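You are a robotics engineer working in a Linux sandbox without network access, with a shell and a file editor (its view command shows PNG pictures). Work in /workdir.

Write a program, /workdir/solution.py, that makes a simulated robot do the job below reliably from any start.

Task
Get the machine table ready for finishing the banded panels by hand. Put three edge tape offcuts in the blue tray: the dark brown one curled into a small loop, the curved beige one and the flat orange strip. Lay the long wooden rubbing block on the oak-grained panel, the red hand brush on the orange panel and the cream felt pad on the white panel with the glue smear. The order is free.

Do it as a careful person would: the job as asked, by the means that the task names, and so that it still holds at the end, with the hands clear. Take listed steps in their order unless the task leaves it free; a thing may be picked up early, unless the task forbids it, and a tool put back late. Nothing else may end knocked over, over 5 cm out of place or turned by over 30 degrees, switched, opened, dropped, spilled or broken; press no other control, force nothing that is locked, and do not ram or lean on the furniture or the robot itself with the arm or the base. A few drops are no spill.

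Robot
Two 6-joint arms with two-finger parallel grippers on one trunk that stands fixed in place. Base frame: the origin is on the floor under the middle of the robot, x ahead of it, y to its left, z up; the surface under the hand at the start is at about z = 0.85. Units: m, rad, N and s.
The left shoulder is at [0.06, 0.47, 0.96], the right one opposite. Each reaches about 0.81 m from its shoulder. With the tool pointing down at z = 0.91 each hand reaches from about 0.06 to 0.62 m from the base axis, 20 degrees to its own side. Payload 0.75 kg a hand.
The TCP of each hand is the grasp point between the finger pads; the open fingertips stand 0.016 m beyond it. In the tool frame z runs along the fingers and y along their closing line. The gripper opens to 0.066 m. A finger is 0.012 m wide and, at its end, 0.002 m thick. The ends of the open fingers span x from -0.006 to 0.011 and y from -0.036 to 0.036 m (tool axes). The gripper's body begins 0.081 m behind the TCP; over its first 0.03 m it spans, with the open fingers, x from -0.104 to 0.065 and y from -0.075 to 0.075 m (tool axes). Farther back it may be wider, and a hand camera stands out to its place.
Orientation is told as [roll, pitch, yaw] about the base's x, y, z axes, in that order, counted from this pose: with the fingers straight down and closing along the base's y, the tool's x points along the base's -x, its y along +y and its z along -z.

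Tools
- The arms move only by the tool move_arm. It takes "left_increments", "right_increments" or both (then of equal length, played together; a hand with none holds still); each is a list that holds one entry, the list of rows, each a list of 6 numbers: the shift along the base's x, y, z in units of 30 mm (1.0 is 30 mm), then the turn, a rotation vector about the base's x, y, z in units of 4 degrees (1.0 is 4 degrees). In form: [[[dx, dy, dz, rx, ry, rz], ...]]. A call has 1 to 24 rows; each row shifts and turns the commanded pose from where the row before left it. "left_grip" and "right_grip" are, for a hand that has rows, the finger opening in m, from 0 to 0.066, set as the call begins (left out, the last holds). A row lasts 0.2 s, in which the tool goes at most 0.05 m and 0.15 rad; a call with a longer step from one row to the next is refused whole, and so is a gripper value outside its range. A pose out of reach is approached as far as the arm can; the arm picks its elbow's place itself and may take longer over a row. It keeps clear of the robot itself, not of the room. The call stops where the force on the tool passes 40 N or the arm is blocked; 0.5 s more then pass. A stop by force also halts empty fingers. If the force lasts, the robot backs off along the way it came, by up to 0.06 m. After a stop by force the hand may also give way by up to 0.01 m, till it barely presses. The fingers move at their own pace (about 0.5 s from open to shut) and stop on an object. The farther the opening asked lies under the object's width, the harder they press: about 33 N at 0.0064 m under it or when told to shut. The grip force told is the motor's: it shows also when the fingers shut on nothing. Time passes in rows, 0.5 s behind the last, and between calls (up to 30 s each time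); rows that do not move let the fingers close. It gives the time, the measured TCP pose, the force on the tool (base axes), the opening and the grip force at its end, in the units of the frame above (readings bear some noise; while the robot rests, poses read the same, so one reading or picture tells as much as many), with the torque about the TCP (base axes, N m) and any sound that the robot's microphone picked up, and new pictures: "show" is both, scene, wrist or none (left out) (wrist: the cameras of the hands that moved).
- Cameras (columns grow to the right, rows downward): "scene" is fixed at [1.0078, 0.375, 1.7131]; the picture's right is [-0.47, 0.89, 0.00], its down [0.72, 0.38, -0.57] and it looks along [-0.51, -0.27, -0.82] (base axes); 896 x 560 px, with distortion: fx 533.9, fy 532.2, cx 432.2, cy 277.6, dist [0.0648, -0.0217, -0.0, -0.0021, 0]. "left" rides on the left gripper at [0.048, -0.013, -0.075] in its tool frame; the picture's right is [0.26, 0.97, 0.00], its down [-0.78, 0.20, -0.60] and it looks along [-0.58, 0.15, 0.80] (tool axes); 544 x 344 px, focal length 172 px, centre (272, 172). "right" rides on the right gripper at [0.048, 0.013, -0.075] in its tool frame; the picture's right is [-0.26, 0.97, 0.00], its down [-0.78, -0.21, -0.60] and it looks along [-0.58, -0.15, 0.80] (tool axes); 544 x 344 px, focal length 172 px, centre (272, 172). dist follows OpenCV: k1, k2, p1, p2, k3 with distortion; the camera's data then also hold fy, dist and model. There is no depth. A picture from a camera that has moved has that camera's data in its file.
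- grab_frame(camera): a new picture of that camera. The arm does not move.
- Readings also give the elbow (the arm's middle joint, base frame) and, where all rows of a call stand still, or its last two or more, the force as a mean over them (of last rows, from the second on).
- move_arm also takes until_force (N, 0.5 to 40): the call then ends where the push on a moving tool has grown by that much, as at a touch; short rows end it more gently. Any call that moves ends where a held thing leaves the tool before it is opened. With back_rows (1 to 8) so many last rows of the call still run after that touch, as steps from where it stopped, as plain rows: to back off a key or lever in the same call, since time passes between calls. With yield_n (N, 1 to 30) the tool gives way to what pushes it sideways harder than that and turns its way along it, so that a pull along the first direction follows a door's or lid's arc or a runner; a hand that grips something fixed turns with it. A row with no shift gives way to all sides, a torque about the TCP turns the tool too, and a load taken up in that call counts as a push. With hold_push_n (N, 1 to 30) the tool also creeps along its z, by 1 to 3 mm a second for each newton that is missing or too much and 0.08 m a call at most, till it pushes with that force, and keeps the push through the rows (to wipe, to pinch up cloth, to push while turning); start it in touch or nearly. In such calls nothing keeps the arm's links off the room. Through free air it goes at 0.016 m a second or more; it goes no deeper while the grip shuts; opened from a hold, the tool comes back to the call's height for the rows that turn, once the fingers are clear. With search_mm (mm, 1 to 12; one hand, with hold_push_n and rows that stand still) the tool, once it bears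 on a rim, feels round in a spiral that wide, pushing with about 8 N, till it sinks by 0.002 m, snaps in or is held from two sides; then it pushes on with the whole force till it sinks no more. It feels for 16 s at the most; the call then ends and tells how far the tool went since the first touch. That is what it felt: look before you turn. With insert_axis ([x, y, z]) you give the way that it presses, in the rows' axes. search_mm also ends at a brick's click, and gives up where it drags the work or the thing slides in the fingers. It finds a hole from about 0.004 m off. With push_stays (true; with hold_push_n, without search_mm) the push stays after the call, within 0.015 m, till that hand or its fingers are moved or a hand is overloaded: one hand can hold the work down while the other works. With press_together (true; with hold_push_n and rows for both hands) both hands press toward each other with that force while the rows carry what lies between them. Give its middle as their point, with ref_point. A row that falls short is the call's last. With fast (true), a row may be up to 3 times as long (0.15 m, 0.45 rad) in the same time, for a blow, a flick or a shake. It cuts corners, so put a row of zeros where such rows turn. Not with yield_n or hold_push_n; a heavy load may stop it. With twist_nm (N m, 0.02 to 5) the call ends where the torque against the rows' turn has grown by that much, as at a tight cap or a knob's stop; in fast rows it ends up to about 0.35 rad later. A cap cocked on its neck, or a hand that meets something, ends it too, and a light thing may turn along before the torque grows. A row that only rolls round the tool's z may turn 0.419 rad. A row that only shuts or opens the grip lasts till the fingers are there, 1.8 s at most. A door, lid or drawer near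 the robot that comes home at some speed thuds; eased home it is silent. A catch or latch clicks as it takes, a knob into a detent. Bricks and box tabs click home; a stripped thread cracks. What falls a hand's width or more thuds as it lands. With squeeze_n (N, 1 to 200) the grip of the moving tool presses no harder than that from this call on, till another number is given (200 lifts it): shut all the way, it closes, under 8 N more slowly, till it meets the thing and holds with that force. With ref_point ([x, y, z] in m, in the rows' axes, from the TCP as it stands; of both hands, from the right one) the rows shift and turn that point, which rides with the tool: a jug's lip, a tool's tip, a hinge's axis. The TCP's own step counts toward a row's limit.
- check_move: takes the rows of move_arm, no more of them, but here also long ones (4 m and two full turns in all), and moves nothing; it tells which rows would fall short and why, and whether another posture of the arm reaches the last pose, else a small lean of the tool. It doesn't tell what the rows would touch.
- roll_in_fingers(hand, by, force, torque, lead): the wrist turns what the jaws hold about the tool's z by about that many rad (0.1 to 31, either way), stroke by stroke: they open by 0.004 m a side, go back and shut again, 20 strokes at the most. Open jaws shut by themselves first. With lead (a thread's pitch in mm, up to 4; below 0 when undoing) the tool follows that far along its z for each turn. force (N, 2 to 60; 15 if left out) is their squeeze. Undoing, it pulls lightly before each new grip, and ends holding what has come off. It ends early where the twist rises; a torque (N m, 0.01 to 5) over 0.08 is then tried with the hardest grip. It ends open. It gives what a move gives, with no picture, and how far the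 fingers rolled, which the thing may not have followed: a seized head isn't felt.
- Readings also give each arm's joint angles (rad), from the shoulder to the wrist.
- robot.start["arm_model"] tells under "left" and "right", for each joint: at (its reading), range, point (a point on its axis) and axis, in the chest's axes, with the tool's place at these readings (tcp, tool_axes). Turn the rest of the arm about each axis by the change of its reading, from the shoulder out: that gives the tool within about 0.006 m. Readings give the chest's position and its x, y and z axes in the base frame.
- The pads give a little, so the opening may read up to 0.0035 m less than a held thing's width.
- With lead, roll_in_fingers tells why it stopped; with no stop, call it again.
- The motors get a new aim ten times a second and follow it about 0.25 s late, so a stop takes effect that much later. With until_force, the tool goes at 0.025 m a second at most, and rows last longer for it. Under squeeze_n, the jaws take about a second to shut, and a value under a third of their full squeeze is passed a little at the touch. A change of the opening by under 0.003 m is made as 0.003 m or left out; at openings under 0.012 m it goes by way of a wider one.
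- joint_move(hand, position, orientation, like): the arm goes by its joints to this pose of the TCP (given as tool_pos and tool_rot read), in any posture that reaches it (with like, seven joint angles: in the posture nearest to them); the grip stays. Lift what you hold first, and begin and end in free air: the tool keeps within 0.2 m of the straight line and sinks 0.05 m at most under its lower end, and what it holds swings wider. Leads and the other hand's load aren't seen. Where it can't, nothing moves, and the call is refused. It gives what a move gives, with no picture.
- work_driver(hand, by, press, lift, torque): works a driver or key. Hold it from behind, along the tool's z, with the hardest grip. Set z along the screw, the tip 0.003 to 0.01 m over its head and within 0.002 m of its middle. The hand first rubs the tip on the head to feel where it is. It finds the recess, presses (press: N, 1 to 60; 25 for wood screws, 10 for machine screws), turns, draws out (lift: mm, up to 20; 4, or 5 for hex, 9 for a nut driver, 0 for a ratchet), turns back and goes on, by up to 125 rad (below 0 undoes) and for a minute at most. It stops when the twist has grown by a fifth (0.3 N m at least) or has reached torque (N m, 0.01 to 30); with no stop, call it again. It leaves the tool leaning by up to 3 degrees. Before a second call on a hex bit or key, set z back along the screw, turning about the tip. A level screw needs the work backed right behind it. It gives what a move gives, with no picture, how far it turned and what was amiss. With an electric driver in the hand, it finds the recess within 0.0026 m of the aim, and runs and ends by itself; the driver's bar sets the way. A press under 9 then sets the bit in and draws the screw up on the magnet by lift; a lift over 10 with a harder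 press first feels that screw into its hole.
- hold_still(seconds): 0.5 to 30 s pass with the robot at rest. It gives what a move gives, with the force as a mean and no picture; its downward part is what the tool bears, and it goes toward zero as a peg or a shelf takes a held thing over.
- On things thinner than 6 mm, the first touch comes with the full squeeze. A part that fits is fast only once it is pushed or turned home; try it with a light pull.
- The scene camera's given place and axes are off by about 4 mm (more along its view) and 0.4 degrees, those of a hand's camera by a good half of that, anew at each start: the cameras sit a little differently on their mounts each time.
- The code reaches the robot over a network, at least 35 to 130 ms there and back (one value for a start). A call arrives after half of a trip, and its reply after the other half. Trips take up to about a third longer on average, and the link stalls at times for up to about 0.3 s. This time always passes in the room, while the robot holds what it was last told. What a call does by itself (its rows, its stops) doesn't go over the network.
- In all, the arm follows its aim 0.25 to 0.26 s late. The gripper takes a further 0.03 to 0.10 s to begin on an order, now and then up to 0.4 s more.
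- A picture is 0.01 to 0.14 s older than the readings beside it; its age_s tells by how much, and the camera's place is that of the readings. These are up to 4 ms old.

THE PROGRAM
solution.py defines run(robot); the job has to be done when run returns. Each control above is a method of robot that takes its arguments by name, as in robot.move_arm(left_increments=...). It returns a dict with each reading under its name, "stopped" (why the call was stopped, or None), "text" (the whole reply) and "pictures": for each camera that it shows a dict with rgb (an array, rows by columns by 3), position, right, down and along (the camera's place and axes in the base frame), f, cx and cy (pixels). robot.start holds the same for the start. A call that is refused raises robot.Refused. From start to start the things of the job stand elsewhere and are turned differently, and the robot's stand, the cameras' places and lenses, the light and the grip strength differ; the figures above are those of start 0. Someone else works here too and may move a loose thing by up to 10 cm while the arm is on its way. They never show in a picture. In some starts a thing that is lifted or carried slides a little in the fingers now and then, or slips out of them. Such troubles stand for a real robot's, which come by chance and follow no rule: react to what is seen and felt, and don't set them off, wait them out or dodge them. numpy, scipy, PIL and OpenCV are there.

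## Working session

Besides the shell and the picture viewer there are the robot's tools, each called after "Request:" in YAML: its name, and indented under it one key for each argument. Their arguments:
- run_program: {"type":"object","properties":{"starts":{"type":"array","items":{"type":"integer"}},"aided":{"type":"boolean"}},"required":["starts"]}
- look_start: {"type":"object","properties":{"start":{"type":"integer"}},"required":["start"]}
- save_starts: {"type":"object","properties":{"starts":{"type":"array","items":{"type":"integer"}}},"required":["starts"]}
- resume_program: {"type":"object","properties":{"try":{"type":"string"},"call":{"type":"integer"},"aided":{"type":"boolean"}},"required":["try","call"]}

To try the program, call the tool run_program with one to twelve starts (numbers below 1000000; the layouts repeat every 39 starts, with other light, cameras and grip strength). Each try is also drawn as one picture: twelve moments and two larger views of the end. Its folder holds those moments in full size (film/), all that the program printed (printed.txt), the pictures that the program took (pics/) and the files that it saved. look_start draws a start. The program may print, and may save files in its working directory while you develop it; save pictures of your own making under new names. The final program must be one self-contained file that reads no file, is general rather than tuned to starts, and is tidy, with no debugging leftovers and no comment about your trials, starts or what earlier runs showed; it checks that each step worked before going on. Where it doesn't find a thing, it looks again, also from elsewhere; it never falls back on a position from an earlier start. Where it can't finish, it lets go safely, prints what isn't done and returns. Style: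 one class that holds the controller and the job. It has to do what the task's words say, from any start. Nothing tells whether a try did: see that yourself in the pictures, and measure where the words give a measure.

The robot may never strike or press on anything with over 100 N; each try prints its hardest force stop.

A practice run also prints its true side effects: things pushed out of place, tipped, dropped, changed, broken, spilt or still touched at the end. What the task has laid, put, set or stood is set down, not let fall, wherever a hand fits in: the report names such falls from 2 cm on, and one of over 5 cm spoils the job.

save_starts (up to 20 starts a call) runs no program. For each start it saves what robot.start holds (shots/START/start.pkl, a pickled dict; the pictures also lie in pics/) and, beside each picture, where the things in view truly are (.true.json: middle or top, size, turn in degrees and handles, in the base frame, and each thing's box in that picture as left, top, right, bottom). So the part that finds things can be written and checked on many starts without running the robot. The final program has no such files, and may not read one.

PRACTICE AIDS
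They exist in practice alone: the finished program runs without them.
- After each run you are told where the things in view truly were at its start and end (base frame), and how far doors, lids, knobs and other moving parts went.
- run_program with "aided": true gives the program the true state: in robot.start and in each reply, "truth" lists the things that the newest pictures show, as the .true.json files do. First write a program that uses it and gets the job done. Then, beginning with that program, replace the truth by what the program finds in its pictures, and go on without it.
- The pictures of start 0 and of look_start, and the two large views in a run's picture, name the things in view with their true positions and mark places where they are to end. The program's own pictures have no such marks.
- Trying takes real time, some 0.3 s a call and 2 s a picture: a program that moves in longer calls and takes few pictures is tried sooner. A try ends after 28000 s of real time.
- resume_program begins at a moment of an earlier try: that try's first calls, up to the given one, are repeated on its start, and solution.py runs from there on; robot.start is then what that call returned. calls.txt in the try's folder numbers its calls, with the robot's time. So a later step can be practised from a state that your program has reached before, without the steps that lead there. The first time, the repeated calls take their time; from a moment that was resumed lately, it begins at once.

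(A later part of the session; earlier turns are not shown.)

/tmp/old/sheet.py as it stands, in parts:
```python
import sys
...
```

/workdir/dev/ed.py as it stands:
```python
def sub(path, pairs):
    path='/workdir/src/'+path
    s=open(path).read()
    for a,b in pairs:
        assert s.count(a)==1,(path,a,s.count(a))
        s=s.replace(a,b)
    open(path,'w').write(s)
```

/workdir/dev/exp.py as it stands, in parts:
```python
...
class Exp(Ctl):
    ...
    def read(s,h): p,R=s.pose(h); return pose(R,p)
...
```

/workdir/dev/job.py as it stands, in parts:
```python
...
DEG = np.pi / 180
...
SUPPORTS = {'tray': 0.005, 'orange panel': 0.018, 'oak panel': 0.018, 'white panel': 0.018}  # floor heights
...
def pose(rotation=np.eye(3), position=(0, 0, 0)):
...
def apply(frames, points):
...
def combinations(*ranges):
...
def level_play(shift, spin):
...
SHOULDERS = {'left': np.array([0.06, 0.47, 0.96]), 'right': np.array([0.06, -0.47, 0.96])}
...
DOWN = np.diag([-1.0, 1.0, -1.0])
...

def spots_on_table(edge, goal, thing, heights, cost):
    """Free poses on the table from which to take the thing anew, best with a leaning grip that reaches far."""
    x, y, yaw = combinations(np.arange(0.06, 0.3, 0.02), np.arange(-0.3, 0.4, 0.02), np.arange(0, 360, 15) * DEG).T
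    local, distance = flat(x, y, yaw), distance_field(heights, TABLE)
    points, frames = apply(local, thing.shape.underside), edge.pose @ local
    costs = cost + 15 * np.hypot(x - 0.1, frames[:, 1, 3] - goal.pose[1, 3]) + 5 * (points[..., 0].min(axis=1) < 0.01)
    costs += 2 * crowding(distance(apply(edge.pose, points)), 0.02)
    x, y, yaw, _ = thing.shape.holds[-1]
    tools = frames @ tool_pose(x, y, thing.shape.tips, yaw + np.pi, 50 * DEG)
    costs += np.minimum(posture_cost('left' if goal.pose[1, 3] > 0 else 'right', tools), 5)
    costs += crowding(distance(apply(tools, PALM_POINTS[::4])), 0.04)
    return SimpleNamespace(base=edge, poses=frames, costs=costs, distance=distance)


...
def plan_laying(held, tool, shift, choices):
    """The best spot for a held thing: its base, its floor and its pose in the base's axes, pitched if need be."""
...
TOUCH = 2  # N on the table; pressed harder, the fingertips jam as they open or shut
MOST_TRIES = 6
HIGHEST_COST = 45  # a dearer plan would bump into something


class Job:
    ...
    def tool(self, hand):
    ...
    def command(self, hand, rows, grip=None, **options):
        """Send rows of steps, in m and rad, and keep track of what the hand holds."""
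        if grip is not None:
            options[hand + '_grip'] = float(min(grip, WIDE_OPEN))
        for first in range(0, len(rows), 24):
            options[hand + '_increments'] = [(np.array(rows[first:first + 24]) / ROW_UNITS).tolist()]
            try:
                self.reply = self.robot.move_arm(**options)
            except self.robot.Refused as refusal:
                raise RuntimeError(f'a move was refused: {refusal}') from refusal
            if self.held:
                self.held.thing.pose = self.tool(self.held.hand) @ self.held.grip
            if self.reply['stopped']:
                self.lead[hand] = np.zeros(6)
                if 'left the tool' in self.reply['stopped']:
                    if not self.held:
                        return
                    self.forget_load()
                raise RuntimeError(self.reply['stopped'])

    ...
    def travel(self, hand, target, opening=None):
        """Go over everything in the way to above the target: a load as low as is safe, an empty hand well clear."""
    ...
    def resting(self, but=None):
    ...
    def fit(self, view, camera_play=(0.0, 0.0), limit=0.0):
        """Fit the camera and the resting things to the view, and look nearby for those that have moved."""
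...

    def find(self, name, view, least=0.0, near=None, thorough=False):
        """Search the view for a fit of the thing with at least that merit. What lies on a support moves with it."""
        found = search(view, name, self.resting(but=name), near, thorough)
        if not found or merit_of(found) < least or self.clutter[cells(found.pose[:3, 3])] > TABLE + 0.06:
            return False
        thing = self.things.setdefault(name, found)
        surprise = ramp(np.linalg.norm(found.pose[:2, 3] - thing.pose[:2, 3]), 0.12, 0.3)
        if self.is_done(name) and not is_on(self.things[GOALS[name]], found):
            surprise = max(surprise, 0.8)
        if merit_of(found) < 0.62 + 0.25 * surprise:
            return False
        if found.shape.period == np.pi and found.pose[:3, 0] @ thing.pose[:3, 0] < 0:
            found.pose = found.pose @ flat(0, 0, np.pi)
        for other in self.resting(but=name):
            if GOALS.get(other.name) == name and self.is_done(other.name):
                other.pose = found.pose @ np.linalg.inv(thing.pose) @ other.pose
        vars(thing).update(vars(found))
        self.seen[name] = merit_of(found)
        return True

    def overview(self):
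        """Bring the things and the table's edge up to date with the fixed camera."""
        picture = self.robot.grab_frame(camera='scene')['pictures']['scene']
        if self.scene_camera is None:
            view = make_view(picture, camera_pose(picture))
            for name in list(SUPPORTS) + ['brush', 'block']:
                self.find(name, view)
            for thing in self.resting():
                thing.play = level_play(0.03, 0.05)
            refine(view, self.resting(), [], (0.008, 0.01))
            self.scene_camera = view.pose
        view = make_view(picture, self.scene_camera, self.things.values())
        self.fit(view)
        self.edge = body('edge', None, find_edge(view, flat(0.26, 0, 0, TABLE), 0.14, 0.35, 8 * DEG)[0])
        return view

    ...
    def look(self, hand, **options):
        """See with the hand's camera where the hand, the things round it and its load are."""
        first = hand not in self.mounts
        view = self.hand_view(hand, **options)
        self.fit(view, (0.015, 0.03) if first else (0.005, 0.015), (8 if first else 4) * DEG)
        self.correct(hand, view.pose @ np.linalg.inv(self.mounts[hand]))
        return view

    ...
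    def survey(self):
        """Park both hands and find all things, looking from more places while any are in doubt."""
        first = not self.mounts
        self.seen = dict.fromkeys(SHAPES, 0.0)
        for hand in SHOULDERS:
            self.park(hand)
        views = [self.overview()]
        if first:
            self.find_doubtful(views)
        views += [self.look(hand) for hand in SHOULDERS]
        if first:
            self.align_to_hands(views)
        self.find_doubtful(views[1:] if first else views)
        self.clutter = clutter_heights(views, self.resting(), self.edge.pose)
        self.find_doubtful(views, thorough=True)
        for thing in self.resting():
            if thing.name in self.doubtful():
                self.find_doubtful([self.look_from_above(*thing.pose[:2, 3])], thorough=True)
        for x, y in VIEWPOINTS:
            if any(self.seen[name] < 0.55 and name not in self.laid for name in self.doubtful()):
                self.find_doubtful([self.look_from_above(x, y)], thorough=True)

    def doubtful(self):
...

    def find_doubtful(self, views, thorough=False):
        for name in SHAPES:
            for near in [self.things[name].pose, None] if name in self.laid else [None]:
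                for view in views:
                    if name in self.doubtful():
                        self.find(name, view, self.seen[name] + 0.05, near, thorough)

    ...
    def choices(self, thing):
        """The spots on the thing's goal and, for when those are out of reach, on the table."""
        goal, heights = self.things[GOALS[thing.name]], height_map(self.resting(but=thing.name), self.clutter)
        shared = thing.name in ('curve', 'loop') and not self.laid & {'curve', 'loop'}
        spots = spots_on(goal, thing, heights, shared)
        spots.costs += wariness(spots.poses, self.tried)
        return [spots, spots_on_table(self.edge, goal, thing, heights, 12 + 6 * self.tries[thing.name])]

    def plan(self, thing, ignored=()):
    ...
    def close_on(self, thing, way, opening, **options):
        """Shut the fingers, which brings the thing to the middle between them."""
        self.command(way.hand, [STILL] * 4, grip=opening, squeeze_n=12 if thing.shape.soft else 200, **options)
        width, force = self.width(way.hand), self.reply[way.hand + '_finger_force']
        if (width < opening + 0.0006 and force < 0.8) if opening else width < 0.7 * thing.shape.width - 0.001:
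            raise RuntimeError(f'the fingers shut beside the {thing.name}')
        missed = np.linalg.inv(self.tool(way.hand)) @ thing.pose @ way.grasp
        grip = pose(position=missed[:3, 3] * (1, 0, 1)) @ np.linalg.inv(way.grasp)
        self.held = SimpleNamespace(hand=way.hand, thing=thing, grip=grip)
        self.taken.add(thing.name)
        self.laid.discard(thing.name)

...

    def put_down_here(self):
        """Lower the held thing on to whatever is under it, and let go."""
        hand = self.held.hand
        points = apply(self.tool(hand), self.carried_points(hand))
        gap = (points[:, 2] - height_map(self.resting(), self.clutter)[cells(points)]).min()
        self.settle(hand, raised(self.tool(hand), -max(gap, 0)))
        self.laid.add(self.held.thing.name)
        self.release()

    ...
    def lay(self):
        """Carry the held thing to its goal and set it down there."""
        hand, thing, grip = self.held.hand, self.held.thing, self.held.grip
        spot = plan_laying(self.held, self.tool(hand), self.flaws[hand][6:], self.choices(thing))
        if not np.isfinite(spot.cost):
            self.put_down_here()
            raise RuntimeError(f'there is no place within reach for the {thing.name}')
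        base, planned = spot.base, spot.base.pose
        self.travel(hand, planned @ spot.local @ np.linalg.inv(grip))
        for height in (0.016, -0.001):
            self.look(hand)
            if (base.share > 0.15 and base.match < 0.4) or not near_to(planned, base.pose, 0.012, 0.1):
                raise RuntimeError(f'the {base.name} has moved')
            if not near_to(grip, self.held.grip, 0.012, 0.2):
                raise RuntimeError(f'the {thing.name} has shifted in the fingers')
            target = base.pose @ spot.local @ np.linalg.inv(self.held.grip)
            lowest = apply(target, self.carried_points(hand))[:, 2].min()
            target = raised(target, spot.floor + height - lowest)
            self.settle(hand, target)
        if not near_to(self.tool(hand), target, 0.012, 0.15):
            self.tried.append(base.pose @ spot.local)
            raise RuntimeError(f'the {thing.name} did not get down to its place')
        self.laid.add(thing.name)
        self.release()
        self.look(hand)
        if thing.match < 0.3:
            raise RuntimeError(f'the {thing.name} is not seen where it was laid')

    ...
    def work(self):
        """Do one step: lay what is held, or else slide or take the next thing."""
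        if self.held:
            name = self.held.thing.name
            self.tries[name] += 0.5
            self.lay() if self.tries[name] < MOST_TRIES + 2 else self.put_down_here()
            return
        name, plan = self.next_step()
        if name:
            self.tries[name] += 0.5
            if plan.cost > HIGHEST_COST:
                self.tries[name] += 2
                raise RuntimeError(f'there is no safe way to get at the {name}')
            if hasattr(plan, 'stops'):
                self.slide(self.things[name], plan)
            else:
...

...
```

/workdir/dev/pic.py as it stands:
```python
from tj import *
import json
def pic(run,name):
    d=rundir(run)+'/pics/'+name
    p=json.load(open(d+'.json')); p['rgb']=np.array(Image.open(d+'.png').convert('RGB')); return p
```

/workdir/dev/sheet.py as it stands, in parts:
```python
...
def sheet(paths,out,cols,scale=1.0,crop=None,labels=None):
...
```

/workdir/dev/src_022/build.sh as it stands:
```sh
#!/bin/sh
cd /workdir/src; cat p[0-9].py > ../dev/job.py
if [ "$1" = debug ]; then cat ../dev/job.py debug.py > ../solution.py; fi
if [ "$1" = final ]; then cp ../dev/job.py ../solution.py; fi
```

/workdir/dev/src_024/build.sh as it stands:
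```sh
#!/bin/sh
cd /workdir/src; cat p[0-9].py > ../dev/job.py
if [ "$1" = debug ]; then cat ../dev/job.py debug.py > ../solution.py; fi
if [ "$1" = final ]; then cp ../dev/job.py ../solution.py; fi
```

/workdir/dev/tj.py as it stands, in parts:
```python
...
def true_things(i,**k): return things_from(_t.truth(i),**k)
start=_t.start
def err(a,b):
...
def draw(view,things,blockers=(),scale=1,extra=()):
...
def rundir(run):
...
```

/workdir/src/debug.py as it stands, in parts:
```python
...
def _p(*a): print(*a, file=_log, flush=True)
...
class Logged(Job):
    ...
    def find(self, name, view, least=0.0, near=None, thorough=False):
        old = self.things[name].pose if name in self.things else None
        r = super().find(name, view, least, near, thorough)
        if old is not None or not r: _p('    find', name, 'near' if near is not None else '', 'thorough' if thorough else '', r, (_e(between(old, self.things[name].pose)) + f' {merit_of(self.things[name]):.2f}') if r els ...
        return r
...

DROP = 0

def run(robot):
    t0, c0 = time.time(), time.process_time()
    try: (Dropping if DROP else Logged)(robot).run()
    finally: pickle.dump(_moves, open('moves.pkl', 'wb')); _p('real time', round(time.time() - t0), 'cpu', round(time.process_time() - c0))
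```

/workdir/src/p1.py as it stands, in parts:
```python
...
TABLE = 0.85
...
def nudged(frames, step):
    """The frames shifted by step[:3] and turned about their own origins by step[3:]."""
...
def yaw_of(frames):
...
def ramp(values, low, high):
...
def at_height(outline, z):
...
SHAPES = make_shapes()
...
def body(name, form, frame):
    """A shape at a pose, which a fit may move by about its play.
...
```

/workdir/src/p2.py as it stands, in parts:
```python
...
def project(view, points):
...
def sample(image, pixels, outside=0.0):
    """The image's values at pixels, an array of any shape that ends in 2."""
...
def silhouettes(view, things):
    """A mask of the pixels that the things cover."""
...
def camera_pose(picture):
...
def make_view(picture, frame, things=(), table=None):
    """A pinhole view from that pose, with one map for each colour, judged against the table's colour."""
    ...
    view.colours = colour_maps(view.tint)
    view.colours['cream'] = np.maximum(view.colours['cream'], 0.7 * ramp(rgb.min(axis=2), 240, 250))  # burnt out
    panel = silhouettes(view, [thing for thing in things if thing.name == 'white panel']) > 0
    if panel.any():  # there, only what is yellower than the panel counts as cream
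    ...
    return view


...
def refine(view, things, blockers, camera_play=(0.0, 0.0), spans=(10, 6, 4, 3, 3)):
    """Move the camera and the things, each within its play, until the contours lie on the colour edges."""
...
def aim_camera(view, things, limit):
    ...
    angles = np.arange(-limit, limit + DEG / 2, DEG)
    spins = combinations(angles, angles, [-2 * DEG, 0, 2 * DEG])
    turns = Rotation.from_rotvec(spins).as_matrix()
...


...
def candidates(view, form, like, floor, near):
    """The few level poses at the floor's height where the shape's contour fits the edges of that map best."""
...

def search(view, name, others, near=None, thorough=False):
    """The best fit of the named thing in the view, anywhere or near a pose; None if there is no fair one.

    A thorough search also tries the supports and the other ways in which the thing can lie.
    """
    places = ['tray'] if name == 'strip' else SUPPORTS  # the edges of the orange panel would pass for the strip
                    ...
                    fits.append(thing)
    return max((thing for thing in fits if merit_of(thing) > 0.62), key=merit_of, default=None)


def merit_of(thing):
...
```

```bash
cd /workdir/dev; export OMP_NUM_THREADS=1 OPENBLAS_NUM_THREADS=1; cp -r ../src src_025; cp job.py job_025.py
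python - <<'E'
from ed import sub
sub('p2.py',[("spins = combinations(angles, angles, [-2 * DEG, 0, 2 * DEG])","spins = combinations(angles, angles, angles[::2])"),
("""def search(view, name, others, near=None, thorough=False):
    \"\"\"The best fit of the named thing in the view, anywhere or near a pose; None if there is no fair one.

    A thorough search also tries the supports and the other ways in which the thing can lie.
""","""def belied(thing, witnesses, others):
    \"\"\"Whether one of these views ought to show the thing well, but does not.\"\"\"
    for view in witnesses:
        trial = copy(thing)
        trial.play = level_play(0.01, 0.05)
        refine(view, [trial], others, spans=(6, 4, 3))
        if trial.share > 0.4 and trial.extent > 10 and trial.match < 0.25:
            return True
    return False


def search(view, name, others, near=None, thorough=False, witnesses=()):
    \"\"\"The best fit of the named thing in the view, anywhere or near a pose; None if there is no fair one.

    A thorough search also tries the supports and the other ways in which the thing can lie.
    Witnesses are other views, which must not belie the fit.
"""),
("""    return max((thing for thing in fits if merit_of(thing) > 0.62), key=merit_of, default=None)
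""","""    fair = [thing for thing in fits if merit_of(thing) > 0.62 and not belied(thing, witnesses, others)]
    return max(fair, key=merit_of, default=None)
""")])
sub('p4.py',[("""def spots_on_table(edge, goal, thing, heights, cost):
    \"\"\"Free poses on the table from which to take the thing anew, best with a leaning grip that reaches far.\"\"\"
    x, y, yaw = combinations(np.arange(0.06, 0.3, 0.02), np.arange(-0.3, 0.4, 0.02), np.arange(0, 360, 15) * DEG).T
""","""def spots_on_table(edge, things, goal, thing, heights, cost):
    \"\"\"Free poses among the things from which to take one anew, best with a leaning grip that reaches far.\"\"\"
    along = apply(np.linalg.inv(edge.pose), np.array([other.pose[:3, 3] for other in things]))[:, 1]
    x, y, yaw = combinations(np.arange(0.06, 0.3, 0.02), np.arange(along.min(), along.max() + 0.01, 0.02),
                             np.arange(0, 360, 15) * DEG).T
""")])
sub('p5.py',[
("""MOST_TRIES = 6
""","""MOST_TRIES = 6
MOST_LAYINGS = 5  # in one grip
"""),
("""    def find(self, name, view, least=0.0, near=None, thorough=False):""","""    def find(self, name, view, least=0.0, near=None, thorough=False, witnesses=()):"""),
("found = search(view, name, self.resting(but=name), near, thorough)","found = search(view, name, self.resting(but=name), near, thorough, witnesses)"),
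("""            view = make_view(picture, camera_pose(picture))
            for name in list(SUPPORTS) + ['brush', 'block']:
                self.find(name, view)
            for thing in self.resting():
                thing.play = level_play(0.03, 0.05)
            refine(view, self.resting(), [], (0.008, 0.01))
            self.scene_camera = view.pose
        view""","""            self.locate_scene_camera(make_view(picture, camera_pose(picture)))
        view"""),
("""    def overview(self):
""","""    def locate_scene_camera(self, view):
        \"\"\"Fit the fixed camera to the gaudy things first: until then, any pale patch may outdo the white panel.\"\"\"
        for names in (['tray', 'orange panel', 'oak panel', 'brush', 'block'], SUPPORTS):
            for name in names:
                self.find(name, view)
            for thing in self.resting():
                thing.play = level_play(0.03, 0.05)
            refine(view, self.resting(), [], (0.008, 0.01))
        self.scene_camera = view.pose

    def overview(self):
"""),
("(8 if first else 4) * DEG","(10 if first else 4) * DEG"),
("""        self.find_doubtful(views[1:] if first else views)
""","""        for thing in self.resting():
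            if thing.name not in self.laid and belied(thing, views[1:], self.resting()):
                self.seen[thing.name] = 0.0
        self.find_doubtful(views)
"""),
("""    def find_doubtful(self, views, thorough=False):
""","""    def find_doubtful(self, views, thorough=False):
        \"\"\"Search the views for the things in doubt. Those after the first, from the hands, are also witnesses.\"\"\"
"""),
("self.find(name, view, self.seen[name] + 0.05, near, thorough)","self.find(name, view, self.seen[name] + 0.05, near, thorough, views[1:])"),
("""        return [spots, spots_on_table(self.edge, goal, thing, heights, 12 + 6 * self.tries[thing.name])]
""","""        detour = 12 + 6 * self.tries[thing.name]
        return [spots, spots_on_table(self.edge, self.things.values(), goal, thing, heights, detour)]
"""),
("self.held = SimpleNamespace(hand=way.hand, thing=thing, grip=grip)","self.held = SimpleNamespace(hand=way.hand, thing=thing, grip=grip, origin=self.tool(way.hand), layings=0)"),
("""    def put_down_here(self):
        \"\"\"Lower the held thing on to whatever is under it, and let go.\"\"\"
        hand = self.held.hand
""","""    def put_back(self):
        \"\"\"Set the held thing down where it was taken, which is known to bear it.\"\"\"
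        hand = self.held.hand
        self.travel(hand, self.held.origin)
        self.look(hand)
"""),
("""        if not np.isfinite(spot.cost):
            self.put_down_here()
            raise RuntimeError(f'there is no place within reach for the {thing.name}')
""","""        self.held.layings += 1
        if not np.isfinite(spot.cost) or self.held.layings > MOST_LAYINGS:
            self.put_back()
            raise RuntimeError(f'the {thing.name} could not be laid from this grip')
"""),
("""            name = self.held.thing.name
            self.tries[name] += 0.5
            self.lay() if self.tries[name] < MOST_TRIES + 2 else self.put_down_here()
            return
""","""            self.tries[self.held.thing.name] += 0.5
            self.lay()
            return
"""),
("""            if self.held:
                self.put_down_here()
""","""            if self.held:
                self.put_back()
""")])
sub('debug.py',[("""    def find(self, name, view, least=0.0, near=None, thorough=False):""","""    def find(self, name, view, least=0.0, near=None, thorough=False, witnesses=()):"""),
("super().find(name, view, least, near, thorough)","super().find(name, view, least, near, thorough, witnesses)"),
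("""        if old is not None or not r: _p(""","""        if (old is not None or not r) and self.scene_camera is not None: _p(""")])
E
sh ../src/build.sh debug; awk 'length>120{print FILENAME": "FNR": "length}' ../src/p[0-9].py; cat /workdir/runs/025_start208/pics/008_left.json; sed -n 1,10p /workdir/runs/025_start208/calls.txt
```

```text
{"position": [0.2263, 0.4361, 1.1155], "right": [0.3745, 0.9177, -0.133], "down": [0.422, -0.041, 0.9057], "along": [0.8256, -0.3952, -0.4026], "f": 172.3, "cx": 272.0, "cy": 172.0, "age_s": 0.08}1 3.6 s move_arm
2 4.4 s move_arm
3 9.9 s move_arm
4 10.9 s move_arm
5 11.7 s move_arm
6 11.7 s grab_frame
7 19.6 s move_arm
8 20.6 s move_arm
9 21.1 s grab_frame
10 25.5 s move_arm
```

```bash
cd /workdir/dev; export OMP_NUM_THREADS=1 OPENBLAS_NUM_THREADS=1; cat > fs.py <<'E'
"""replay of the first survey from a run's pictures: fs.py NOISE SEED PART"""
from pic import *
import sys,os,time
def mount(h):
    s=start(0); p=s['pictures'][h]
    return np.linalg.inv(pose(Rotation.from_euler('xyz',s[h+'_tool_rot']).as_matrix()@DOWN,s[h+'_tool_pos']))@camera_pose(p)
M={h:mount(h) for h in SHOULDERS}
class Need(Exception): pass
class R:
    def __init__(s,p): s.p=p; s.start={}
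    def grab_frame(s,camera): return {'pictures':{'scene':s.p}}
class Off(Job):
    def park(s,h): pass
    def width(s,h): return .066
    def reading(s,h): return camera_pose(s.P[h])@np.linalg.inv(M[h])
    def command(s,h,rows,grip=None,**o): s.reply={'pictures':s.P}
    def look_from_above(s,x,y): raise Need()
    def look(s,h,**o):
        v=super().look(h,**o); s.ev=getattr(s,'ev',[])+[round(float(np.average([t.match for t in s.resting()],weights=[t.extent+1e-6 for t in s.resting()])),2)]; return v
def first(run,noise=0,seed=0):
    names=sorted(os.path.basename(f)[:-4] for f in glob.glob(rundir(run)+'/pics/*.png') if not os.path.basename(f).startswith('000'))
    P={c:pic(run,next(n for n in names if n.endswith(c))) for c in ('scene','left','right')}
    if noise:
        rng=np.random.default_rng(seed+int(run.split(':')[1])); f=camera_pose(P['scene'])
        f=nudged(f,noise*np.r_[rng.normal(0,.003,3)+rng.normal(0,.004)*f[:3,2],rng.normal(0,.3*DEG,3)])
        P['scene'].update(position=f[:3,3],right=f[:3,0],down=f[:3,1],along=f[:3,2])
    j=Off(R(P['scene'])); j.P=P; j.need=False
    try: j.survey()
    except Need: j.need=True
    return j
if __name__=='__main__':
    noise,seed,part=float(sys.argv[1]),int(sys.argv[2]),int(sys.argv[3])
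    runs={}
    for d in sorted(glob.glob('/workdir/runs/0*')):
        a,b=os.path.basename(d).split('_start')
        if int(a)>=17 and os.path.exists(d+'/pics') and len(glob.glob(d+'/pics/*.png'))>20 and 'repeat' not in open(d+'/calls.txt').read(): runs.setdefault(int(b),f'{int(a)}:{b}')
    for b,run in sorted(runs.items())[part::2]:
        t0=time.time(); j=first(run,noise,seed); T=true_things(b%39)
        bad={n:(np.round(err(j.things[n],T[n])).tolist() if n in j.things else None) for n in T if n not in j.things or err(j.things[n],T[n])[0]>18 or err(j.things[n],T[n])[1]>8}
        print(run,f'{time.time()-t0:.0f}s',j.ev,'NEED' if j.need else '',{n:round(float(j.seen[n]),2) for n in j.doubtful()} or '',('BAD '+str(bad)) if bad else '',flush=True)
E
python - <<'E'
from fs import *
for run in ['25:208','22:123','18:45']:
    j=first(run); T=true_things(int(run[3:])%39); print(run,j.ev,j.need,{n:(np.round(err(j.things[n],T[n])).tolist(),round(float(j.seen[n]),2)) for n in T if n in j.things})
# witnesses alone, with the old calibration
def old(self,view):
    for name in list(SUPPORTS) + ['brush', 'block']: self.find(name, view)
    for thing in self.resting(): thing.play = level_play(0.03, 0.05)
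    refine(view, self.resting(), [], (0.008, 0.01)); self.scene_camera = view.pose
Off.locate_scene_camera=old
j=first('25:208'); T=true_things(13); print('old calib',j.ev,j.need,err(j.things['white panel'],T['white panel']),j.seen['white panel'])
E
```

```text
25:208 [0.95, 0.87] False {'loop': ([10.0, 2.0], 0.89), 'tray': ([7.0, 0.0], 0.98), 'curve': ([9.0, 1.0], 0.98), 'block': ([5.0, 0.0], 1.0), 'oak panel': ([7.0, 0.0], 0.94), 'brush': ([10.0, 0.0], 0.99), 'orange panel': ([9.0, 0.0], 0.92), 'pad': ([8.0, 0.0], 0.95), 'white panel': ([7.0, 0.0], 0.92), 'strip': ([6.0, 1.0], 0.99)}
22:123 [0.96, 0.93] False {'loop': ([3.0, 1.0], 0.98), 'tray': ([2.0, 0.0], 1.0), 'curve': ([2.0, 0.0], 0.98), 'block': ([2.0, 0.0], 1.0), 'oak panel': ([3.0, 0.0], 0.99), 'brush': ([3.0, 0.0], 1.0), 'orange panel': ([5.0, 1.0], 0.99), 'pad': ([2.0, 1.0], 0.96), 'white panel': ([2.0, 0.0], 0.93), 'strip': ([3.0, 0.0], 1.0)}
18:45 [0.96, 0.95] False {'loop': ([1.0, 0.0], 0.99), 'tray': ([2.0, 0.0], 1.0), 'curve': ([1.0, 0.0], 0.98), 'block': ([2.0, 0.0], 1.0), 'oak panel': ([1.0, 0.0], 0.99), 'brush': ([3.0, 1.0], 0.98), 'orange panel': ([4.0, 0.0], 0.99), 'pad': ([2.0, 0.0], 0.98), 'white panel': ([3.0, 0.0], 0.99), 'strip': ([2.0, 0.0], 1.0)}
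old calib [0.95, 0.43] False (np.float64(5.183629785998263), np.float64(0.004930140442814423)) 0.9106576540047668
```

```bash
cd /workdir/dev; export OMP_NUM_THREADS=1 OPENBLAS_NUM_THREADS=1; (python fs.py 1 0 0 > fs0.txt 2>&1 & python fs.py 1 0 1 > fs1.txt 2>&1; wait); cat fs0.txt fs1.txt | wc -l; cat fs0.txt fs1.txt | awk '{print}' | grep -E "BAD|NEED|\{|Error|\[0\.[0-7]|, 0\.[0-7]"; head -3 fs0.txt
```

```text
79
25:205 7s [0.92, 0.93]   BAD {'curve': [9.0, 10.0]}
17:2 6s [0.94, 0.91]   
17:11 6s [0.96, 0.99]   
17:15 6s [0.94, 0.92]   
```

Request:
save_starts:
  starts: [1000,1001,1002,1003,1004,1005,1006,1007,1008,1009,1010,1011,1012,1013,1014,1015,1016,1017,1018,1019]

```text
shots/1000: start.pkl, pics/000_scene.true.json, pics/000_right.true.json, pics/000_left.true.json
shots/1001: start.pkl, pics/000_scene.true.json, pics/000_right.true.json, pics/000_left.true.json
shots/1002: start.pkl, pics/000_scene.true.json, pics/000_right.true.json, pics/000_left.true.json
shots/1003: start.pkl, pics/000_scene.true.json, pics/000_right.true.json, pics/000_left.true.json
shots/1004: start.pkl, pics/000_scene.true.json, pics/000_right.true.json, pics/000_left.true.json
shots/1005: start.pkl, pics/000_scene.true.json, pics/000_right.true.json, pics/000_left.true.json
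shots/1006: start.pkl, pics/000_scene.true.json, pics/000_right.true.json, pics/000_left.true.json
shots/1007: start.pkl, pics/000_scene.true.json, pics/000_right.true.json, pics/000_left.true.json
shots/1008: start.pkl, pics/000_scene.true.json, pics/000_right.true.json, pics/000_left.true.json
shots/1009: start.pkl, pics/000_scene.true.json, pics/000_right.true.json, pics/000_left.true.json
shots/1010: start.pkl, pics/000_scene.true.json, pics/000_right.true.json, pics/000_left.true.json
shots/1011: start.pkl, pics/000_scene.true.json, pics/000_right.true.json, pics/000_left.true.json
shots/1012: start.pkl, pics/000_scene.true.json, pics/000_right.true.json, pics/000_left.true.json
shots/1013: start.pkl, pics/000_scene.true.json, pics/000_right.true.json, pics/000_left.true.json
shots/1014: start.pkl, pics/000_scene.true.json, pics/000_right.true.json, pics/000_left.true.json
shots/1015: start.pkl, pics/000_scene.true.json, pics/000_right.true.json, pics/000_left.true.json
shots/1016: start.pkl, pics/000_scene.true.json, pics/000_right.true.json, pics/000_left.true.json
shots/1017: start.pkl, pics/000_scene.true.json, pics/000_right.true.json, pics/000_left.true.json
shots/1018: start.pkl, pics/000_scene.true.json, pics/000_right.true.json, pics/000_left.true.json
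shots/1019: start.pkl, pics/000_scene.true.json, pics/000_right.true.json, pics/000_left.true.json
```

```bash
cd /workdir/dev; export OMP_NUM_THREADS=1 OPENBLAS_NUM_THREADS=1; (python fs.py 2 5 0 > fs0.txt 2>&1 & python fs.py 2 5 1 > fs1.txt 2>&1; wait); cat fs0.txt fs1.txt | wc -l; cat fs0.txt fs1.txt | grep -E "BAD|NEED|\{|Error|\[0\.[0-7]|, 0\.[0-7]" | cut -c1-330; cat truth.py
```

```text
79
25:205 8s [0.91, 0.95]   BAD {'curve': [10.0, 10.0]}
25:208 8s [0.95, 0.41]   
import json,pickle,numpy as np
NAMES={'curled dark offcut':'loop','blue offcut tray':'tray','curled tape offcut':'arc','wooden rubbing block':'block','oak drawer panel':'oak','hand brush':'brush','orange shelf panel':'orange','hard felt pad':'pad','white door panel':'white'}
def norm(things):
    o={}
    for t in things:
        n=t['name']
        if n in NAMES: o[NAMES[n]]=t
        elif n=='tape offcut' and abs(t['size'][0]-0.07)<0.003: o['strip']=t
        elif n=='tape offcut': o.setdefault('others',[]).append(t)
        else: o[n]=t
    return o
def truth(i):
    o={}
    for c in ['left','right','scene']:
        o.update(norm(json.load(open(f'/workdir/shots/{i}/pics/000_{c}.true.json'))['things']))
    return o
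def start(i): return pickle.load(open(f'/workdir/shots/{i}/start.pkl','rb'))
def corners(t):
    a=np.radians(t['yaw']);u=np.array([np.cos(a),np.sin(a)]);v=np.array([-u[1],u[0]]);c=np.array(t['centre'][:2]);L,W=t['size'][:2]
    return np.array([c+u*L/2*i+v*W/2*j for i,j in[(1,1),(1,-1),(-1,-1),(-1,1)]])
```

Request:
save_starts:
  starts: [1020,1021,1022,1023,1024,1025,1026,1027,1028,1029,1030,1031,1032,1033,1034,1035,1036,1037,1038,1039]

```text
shots/1020: start.pkl, pics/000_scene.true.json, pics/000_right.true.json, pics/000_left.true.json
shots/1021: start.pkl, pics/000_scene.true.json, pics/000_right.true.json, pics/000_left.true.json
shots/1022: start.pkl, pics/000_scene.true.json, pics/000_right.true.json, pics/000_left.true.json
shots/1023: start.pkl, pics/000_scene.true.json, pics/000_right.true.json, pics/000_left.true.json
shots/1024: start.pkl, pics/000_scene.true.json, pics/000_right.true.json, pics/000_left.true.json
shots/1025: start.pkl, pics/000_scene.true.json, pics/000_right.true.json, pics/000_left.true.json
shots/1026: start.pkl, pics/000_scene.true.json, pics/000_right.true.json, pics/000_left.true.json
shots/1027: start.pkl, pics/000_scene.true.json, pics/000_right.true.json, pics/000_left.true.json
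shots/1028: start.pkl, pics/000_scene.true.json, pics/000_right.true.json, pics/000_left.true.json
shots/1029: start.pkl, pics/000_scene.true.json, pics/000_right.true.json, pics/000_left.true.json
shots/1030: start.pkl, pics/000_scene.true.json, pics/000_right.true.json, pics/000_left.true.json
shots/1031: start.pkl, pics/000_scene.true.json, pics/000_right.true.json, pics/000_left.true.json
shots/1032: start.pkl, pics/000_scene.true.json, pics/000_right.true.json, pics/000_left.true.json
shots/1033: start.pkl, pics/000_scene.true.json, pics/000_right.true.json, pics/000_left.true.json
shots/1034: start.pkl, pics/000_scene.true.json, pics/000_right.true.json, pics/000_left.true.json
shots/1035: start.pkl, pics/000_scene.true.json, pics/000_right.true.json, pics/000_left.true.json
shots/1036: start.pkl, pics/000_scene.true.json, pics/000_right.true.json, pics/000_left.true.json
shots/1037: start.pkl, pics/000_scene.true.json, pics/000_right.true.json, pics/000_left.true.json
shots/1038: start.pkl, pics/000_scene.true.json, pics/000_right.true.json, pics/000_left.true.json
shots/1039: start.pkl, pics/000_scene.true.json, pics/000_right.true.json, pics/000_left.true.json
```

Request:
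save_starts:
  starts: [1040,1041,1042,1043,1044,1045,1046,1047,1048,1049,1050,1051,1052,1053,1054,1055,1056,1057,1058,1059]

```text
shots/1040: start.pkl, pics/000_scene.true.json, pics/000_right.true.json, pics/000_left.true.json
shots/1041: start.pkl, pics/000_scene.true.json, pics/000_right.true.json, pics/000_left.true.json
shots/1042: start.pkl, pics/000_scene.true.json, pics/000_right.true.json, pics/000_left.true.json
shots/1043: start.pkl, pics/000_scene.true.json, pics/000_right.true.json, pics/000_left.true.json
shots/1044: start.pkl, pics/000_scene.true.json, pics/000_right.true.json, pics/000_left.true.json
shots/1045: start.pkl, pics/000_scene.true.json, pics/000_right.true.json, pics/000_left.true.json
shots/1046: start.pkl, pics/000_scene.true.json, pics/000_right.true.json, pics/000_left.true.json
shots/1047: start.pkl, pics/000_scene.true.json, pics/000_right.true.json, pics/000_left.true.json
shots/1048: start.pkl, pics/000_scene.true.json, pics/000_right.true.json, pics/000_left.true.json
shots/1049: start.pkl, pics/000_scene.true.json, pics/000_right.true.json, pics/000_left.true.json
shots/1050: start.pkl, pics/000_scene.true.json, pics/000_right.true.json, pics/000_left.true.json
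shots/1051: start.pkl, pics/000_scene.true.json, pics/000_right.true.json, pics/000_left.true.json
shots/1052: start.pkl, pics/000_scene.true.json, pics/000_right.true.json, pics/000_left.true.json
shots/1053: start.pkl, pics/000_scene.true.json, pics/000_right.true.json, pics/000_left.true.json
shots/1054: start.pkl, pics/000_scene.true.json, pics/000_right.true.json, pics/000_left.true.json
shots/1055: start.pkl, pics/000_scene.true.json, pics/000_right.true.json, pics/000_left.true.json
shots/1056: start.pkl, pics/000_scene.true.json, pics/000_right.true.json, pics/000_left.true.json
shots/1057: start.pkl, pics/000_scene.true.json, pics/000_right.true.json, pics/000_left.true.json
shots/1058: start.pkl, pics/000_scene.true.json, pics/000_right.true.json, pics/000_left.true.json
shots/1059: start.pkl, pics/000_scene.true.json, pics/000_right.true.json, pics/000_left.true.json
```

Request:
save_starts:
  starts: [1060,1061,1062,1063,1064,1065,1066,1067,1068,1069,1070,1071,1072,1073,1074,1075,1076,1077,1105,1144]

```text
shots/1060: start.pkl, pics/000_scene.true.json, pics/000_right.true.json, pics/000_left.true.json
shots/1061: start.pkl, pics/000_scene.true.json, pics/000_right.true.json, pics/000_left.true.json
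shots/1062: start.pkl, pics/000_scene.true.json, pics/000_right.true.json, pics/000_left.true.json
shots/1063: start.pkl, pics/000_scene.true.json, pics/000_right.true.json, pics/000_left.true.json
shots/1064: start.pkl, pics/000_scene.true.json, pics/000_right.true.json, pics/000_left.true.json
shots/1065: start.pkl, pics/000_scene.true.json, pics/000_right.true.json, pics/000_left.true.json
shots/1066: start.pkl, pics/000_scene.true.json, pics/000_right.true.json, pics/000_left.true.json
shots/1067: start.pkl, pics/000_scene.true.json, pics/000_right.true.json, pics/000_left.true.json
shots/1068: start.pkl, pics/000_scene.true.json, pics/000_right.true.json, pics/000_left.true.json
shots/1069: start.pkl, pics/000_scene.true.json, pics/000_right.true.json, pics/000_left.true.json
shots/1070: start.pkl, pics/000_scene.true.json, pics/000_right.true.json, pics/000_left.true.json
shots/1071: start.pkl, pics/000_scene.true.json, pics/000_right.true.json, pics/000_left.true.json
shots/1072: start.pkl, pics/000_scene.true.json, pics/000_right.true.json, pics/000_left.true.json
shots/1073: start.pkl, pics/000_scene.true.json, pics/000_right.true.json, pics/000_left.true.json
shots/1074: start.pkl, pics/000_scene.true.json, pics/000_right.true.json, pics/000_left.true.json
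shots/1075: start.pkl, pics/000_scene.true.json, pics/000_right.true.json, pics/000_left.true.json
shots/1076: start.pkl, pics/000_scene.true.json, pics/000_right.true.json, pics/000_left.true.json
shots/1077: start.pkl, pics/000_scene.true.json, pics/000_right.true.json, pics/000_left.true.json
shots/1105: start.pkl, pics/000_scene.true.json, pics/000_right.true.json, pics/000_left.true.json
shots/1144: start.pkl, pics/000_scene.true.json, pics/000_right.true.json, pics/000_left.true.json
```

```bash
cd /workdir/dev; export OMP_NUM_THREADS=1 OPENBLAS_NUM_THREADS=1; cat > fs2.py <<'E'
"""first survey from the start pictures (hands not parked)"""
from fs import *
def first2(i):
    P=start(i)['pictures']; j=Off(R(P['scene'])); j.P=P; j.need=False
    try: j.survey()
    except Need: j.need=True
    return j
if __name__=='__main__':
    for b in sorted(int(d) for d in os.listdir('/workdir/shots') if int(d)>=int(sys.argv[2]))[int(sys.argv[1])::2]:
        j=first2(b); T=true_things(b%39)
        bad={n:(np.round(err(j.things[n],T[n])).tolist(),round(float(j.seen[n]),2)) for n in T if n in j.things and (err(j.things[n],T[n])[0]>20 or err(j.things[n],T[n])[1]>12)}
        print(b,b%39,j.ev,{n:round(float(j.seen[n]),2) for n in j.doubtful()} or '',('BAD '+str(bad)) if bad else '',flush=True)
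E
(python fs2.py 0 1000 > fs0.txt 2>&1 & python fs2.py 1 1000 > fs1.txt 2>&1; wait); cat fs0.txt fs1.txt | wc -l; cat fs0.txt fs1.txt | grep -E "BAD|NEED|\{|Error|\[0\.[0-7]|, 0\.[0-7]" | sort | cut -c1-250
```

```text
80
1012 37 [0.0, 0.92]  
1029 15 [0.93, 0.94] {'white panel': 0.0} 
1051 37 [0.0, 0.95]  
```

```bash
cd /workdir/dev; export OMP_NUM_THREADS=1 OPENBLAS_NUM_THREADS=1; python - <<'E'
from fs2 import *
from sheet import sheet
ims=[]
for b in (1029,1012):
    j=first2(b); print(b,list(j.things))
    v=make_view(j.P['scene'],j.scene_camera,j.resting()); ims.append(draw(v,j.resting()).resize((544,344)))
    if b==1029:
        form=SHAPES['white panel'][0]
        vs=[v]+[j.look(h) for h in SHOULDERS]
        for w in vs:
          print(w.table)
          for fr in candidates(w,form,w.colours['white']*w.clear,TABLE,None)[:3]:
            t=body('white panel',form,fr); t.play=level_play(.02,.3); refine(w,[t],j.resting(),spans=(6,4,3,3)); print('   ',t.pose[:2,3],round(yaw_of(t.pose)/DEG),f'{t.match:.2f} {t.share:.2f} {merit_of(t):.2f}',belied(t,vs[1:],j.resting()))
        print(true_things(15)['white panel'].pose[:2,3])
        ims.append(Image.fromarray(np.uint8(v.colours['white']*255)).resize((544,344))); ims.append(draw(vs[2],j.resting()))
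    else:
        for h in SHOULDERS: ims.append(draw(j.look(h),j.resting()))
sheet(ims,'/workdir/view/a.png',3); print('ok')
E
```

```text
1029 ['tray', 'orange panel', 'oak panel', 'brush', 'block', 'pad', 'strip', 'loop', 'curve']
[ 0.0955 -0.05    5.3534]
    [ 0.4557 -0.4886] -180 0.20 0.79 0.20 False
    [ 0.5449 -0.4565] 90 0.45 0.69 0.45 False
    [ 0.5426 -0.4565] 90 0.44 0.69 0.44 False
[-0.02   -0.0943  5.1927]
    [ 0.2085 -0.1862] 166 0.44 0.36 0.19 False
    [ 0.2087 -0.1879] 167 0.44 0.36 0.19 False
    [ 0.2089 -0.1891] 167 0.42 0.36 0.18 False
[-0.0489 -0.1084  5.2709]
    [ 0.4763 -0.3991] 0 0.86 0.52 0.60 False
    [ 0.4763 -0.3991] 0 0.86 0.52 0.60 False
    [ 0.6131 -0.2645] 52 0.22 0.70 0.22 True
[ 0.48  -0.388]
1012 ['tray', 'orange panel', 'oak panel', 'brush', 'block', 'white panel', 'pad', 'strip', 'loop', 'curve']
ok
```

View /workdir/view/a.png

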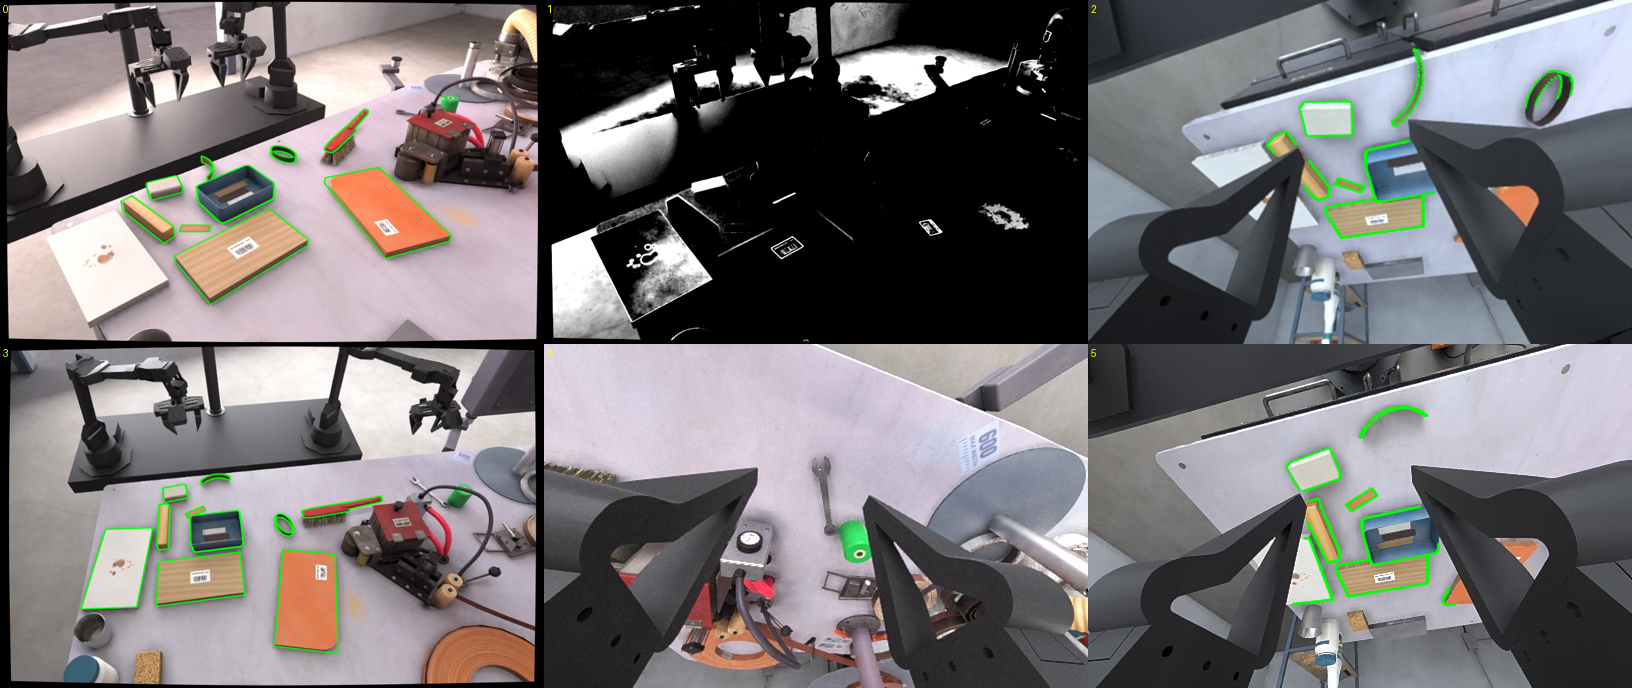

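```bash
cd /workdir/dev; export OMP_NUM_THREADS=1 OPENBLAS_NUM_THREADS=1; cat > y3.py <<'E'
from fs2 import *
rows=[]
for b in sorted(int(d) for d in os.listdir('/workdir/shots')):
    P=start(b)['pictures']['scene']; T=true_things(b%39); v=make_view(P,camera_pose(P),T.values()); w=T['white panel']
    inner=project(v,apply(w.pose,at_height(combinations(np.linspace(-.11,.11,12),np.linspace(-.055,.055,8)),.018)))
    ring=project(v,apply(w.pose,at_height(np.vstack([combinations(np.linspace(-.14,.14,12),[-.105,.105]),combinations([-.18,.18],np.linspace(-.06,.06,6))]),0)))
    ok=sample(v.clear,inner)>.99; ok2=(sample(v.clear,ring)>.99)&(sample(silhouettes(v,T.values()),ring)==0)
    rows.append((sample(v.colours['white'],inner)[ok].mean(),b,np.median(sample(v.rgb,inner)[ok],0),np.median(sample(v.tint,inner)[ok],0).round(3),np.median(sample(v.rgb,ring)[ok2],0),np.median(sample(v.tint,ring)[ok2],0).round(3),v.table.round(3)))
rows.sort(key=lambda r:r[0])
for r in rows[:9]+rows[60:63]: print(f'{r[0]:.2f}',*r[1:])
print(np.percentile([r[3][2] for r in rows],[0,5,25,50,75,100]),np.percentile([r[5][2] for r in rows],[0,25,50,75,95,100]))
E
python y3.py
```

```text
0.38 1029 [254.6623 248.3825 243.2781] [-0.071  0.071  0.185] [204.0177 185.9998 189.227 ] [ 0.     0.049 -0.058] [ 0.095 -0.05   5.355]
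0.90 1073 [254.4108 244.1268 232.494 ] [-0.039  0.063  0.185] [202.4516 188.1812 186.7834] [-0.007  0.019 -0.043] [ 0.078 -0.015  5.334]
0.96 1005 [202.912  200.8078 195.458 ] [-0.012  0.074  0.096] [147.0084 145.0586 144.4583] [-0.01   0.035 -0.2  ] [ 0.022 -0.047  5.231]
0.96 1014 [201.4723 193.7936 190.2483] [-0.017  0.072  0.162] [154.4889 148.1156 153.8017] [-0.012  0.009 -0.081] [ 0.054 -0.052  5.144]
0.96 26 [203.2552 202.8622 205.0818] [-0.007  0.074  0.187] [121.079  121.0406 132.5113] [-0.001  0.005 -0.298] [ 0.009 -0.084  5.156]
0.96 1064 [201.8299 192.8824 189.6911] [-0.013  0.074  0.148] [146.1122 138.2522 141.5045] [-0.003  0.014 -0.152] [ 0.056 -0.059  5.153]
0.96 38 [215.1145 210.6909 213.5094] [-0.008  0.073  0.193] [167.7501 164.2454 179.1911] [-0.001  0.007 -0.023] [ 0.029 -0.084  5.196]
0.97 1037 [213.2356 201.2495 189.5834] [-0.012  0.075  0.198] [156.4163 147.9381 148.6178] [-0.004  0.014 -0.076] [ 0.067 -0.017  5.133]
0.97 21 [213.2893 212.3884 207.4902] [-0.017  0.07   0.159] [153.8181 152.5544 158.9819] [-0.009  0.007 -0.143] [ 0.021 -0.048  5.221]
0.98 1045 [214.7823 214.7066 208.3566] [-0.018  0.074  0.178] [160.3513 160.0067 164.6295] [-0.012  0.019 -0.086] [ 0.017 -0.046  5.209]
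0.98 1012 [225.6966 219.0618 214.1258] [-0.008  0.07   0.15 ] [168.36   163.9382 171.0313] [-0.002  0.008 -0.112] [ 0.036 -0.049  5.269]
0.98 1047 [193.4284 190.8371 188.4368] [-0.01   0.069  0.154] [140.515  139.0482 143.4066] [-0.011  0.016 -0.147] [ 0.022 -0.056  5.13 ]
[0.096 0.137 0.158 0.173 0.191 0.279] [-0.305  -0.1535 -0.107  -0.062  -0.0127  0.038 ]
```

```bash
cd /workdir/dev; export OMP_NUM_THREADS=1 OPENBLAS_NUM_THREADS=1; python - <<'E'
from ed import sub
sub('p2.py',[("""    view.colours['cream'] = np.maximum(view.colours['cream'], 0.7 * ramp(rgb.min(axis=2), 240, 250))  # burnt out
""","""    burnt = ramp(rgb.max(axis=2), 248, 253)  # there the tint is lost
    for colour, dimmest in (('cream', 240), ('white', 222)):
        palest = 0.7 * burnt * ramp(rgb.min(axis=2), dimmest, dimmest + 10)
        view.colours[colour] = np.maximum(view.colours[colour], palest)
""")])
E
sh ../src/build.sh debug; python - <<'E'
from fs2 import *
for b in (1029,1073,1005):
    j=first2(b); T=true_things(b%39); print(b,j.ev,j.doubtful(),np.round(err(j.things['white panel'],T['white panel'])),j.seen['white panel'],j.seen['pad'])
E
```

```text
1029 [0.93, 0.98] ['white panel'] [7. 1.] 0.664615584039387 0.9974838651455828
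1073 [0.96, 0.97] [] [4. 0.] 0.9549036385675044 0.9905790846863269
1005 [0.92, 0.98] [] [5. 0.] 0.9986565331375689 0.9637864237460994
```

```bash
cd /workdir/dev; export OMP_NUM_THREADS=1 OPENBLAS_NUM_THREADS=1; python - <<'E'
from ed import sub
sub('p2.py',[("""    for colour, dimmest in (('cream', 240), ('white', 222)):
        palest = 0.7 * burnt * ramp(rgb.min(axis=2), dimmest, dimmest + 10)
        view.colours[colour] = np.maximum(view.colours[colour], palest)
""","""    view.colours['cream'] = np.maximum(view.colours['cream'], 0.7 * ramp(rgb.min(axis=2), 240, 250))
    view.colours['white'] = np.maximum(view.colours['white'], burnt * ramp(rgb.min(axis=2), 222, 232))
"""),("""    burnt = ramp(rgb.max(axis=2), 248, 253)  # there the tint is lost
""","""    burnt = ramp(rgb.max(axis=2), 248, 253)  # where the picture is burnt out, the tint is lost
""")])
sub('debug.py',[("""DROP = 0
""","""class Refusing(Logged):
    \"\"\"fault injection: the first grip of each thing cannot be laid\"\"\"
    def __init__(self, robot): super().__init__(robot); self.refused = set()
    def lay(self):
        t = self.held.thing
        if t.name in self.refused: return super().lay()
        self.refused.add(t.name); h = self.held.hand
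        spot = plan_laying(self.held, self.tool(h), self.flaws[h][6:], self.choices(t))
        self.travel(h, spot.base.pose @ spot.local @ np.linalg.inv(self.held.grip)); self.held.layings = MOST_LAYINGS
        _p('INJECT refusal', t.name); raise RuntimeError('injected')

DROP = 0
KIND = Logged
"""),("(Dropping if DROP else Logged)(robot).run()","(Dropping if DROP else KIND)(robot).run()")])
E
sh ../src/build.sh debug; python - <<'E'
from fs2 import *
for b in (1029,1073,1005):
    j=first2(b); T=true_things(b%39); print(b,j.ev,j.doubtful(),np.round(err(j.things['white panel'],T['white panel'])),j.seen['white panel'],j.seen['pad'])
E
```

```text
1029 [0.93, 0.98] [] [7. 1.] 0.7633812766285617 0.9978752415835409
1073 [0.96, 0.97] [] [4. 0.] 0.9558281623848701 0.9900601414560645
1005 [0.92, 0.98] [] [5. 0.] 0.9986565331375689 0.9637864237460994
```

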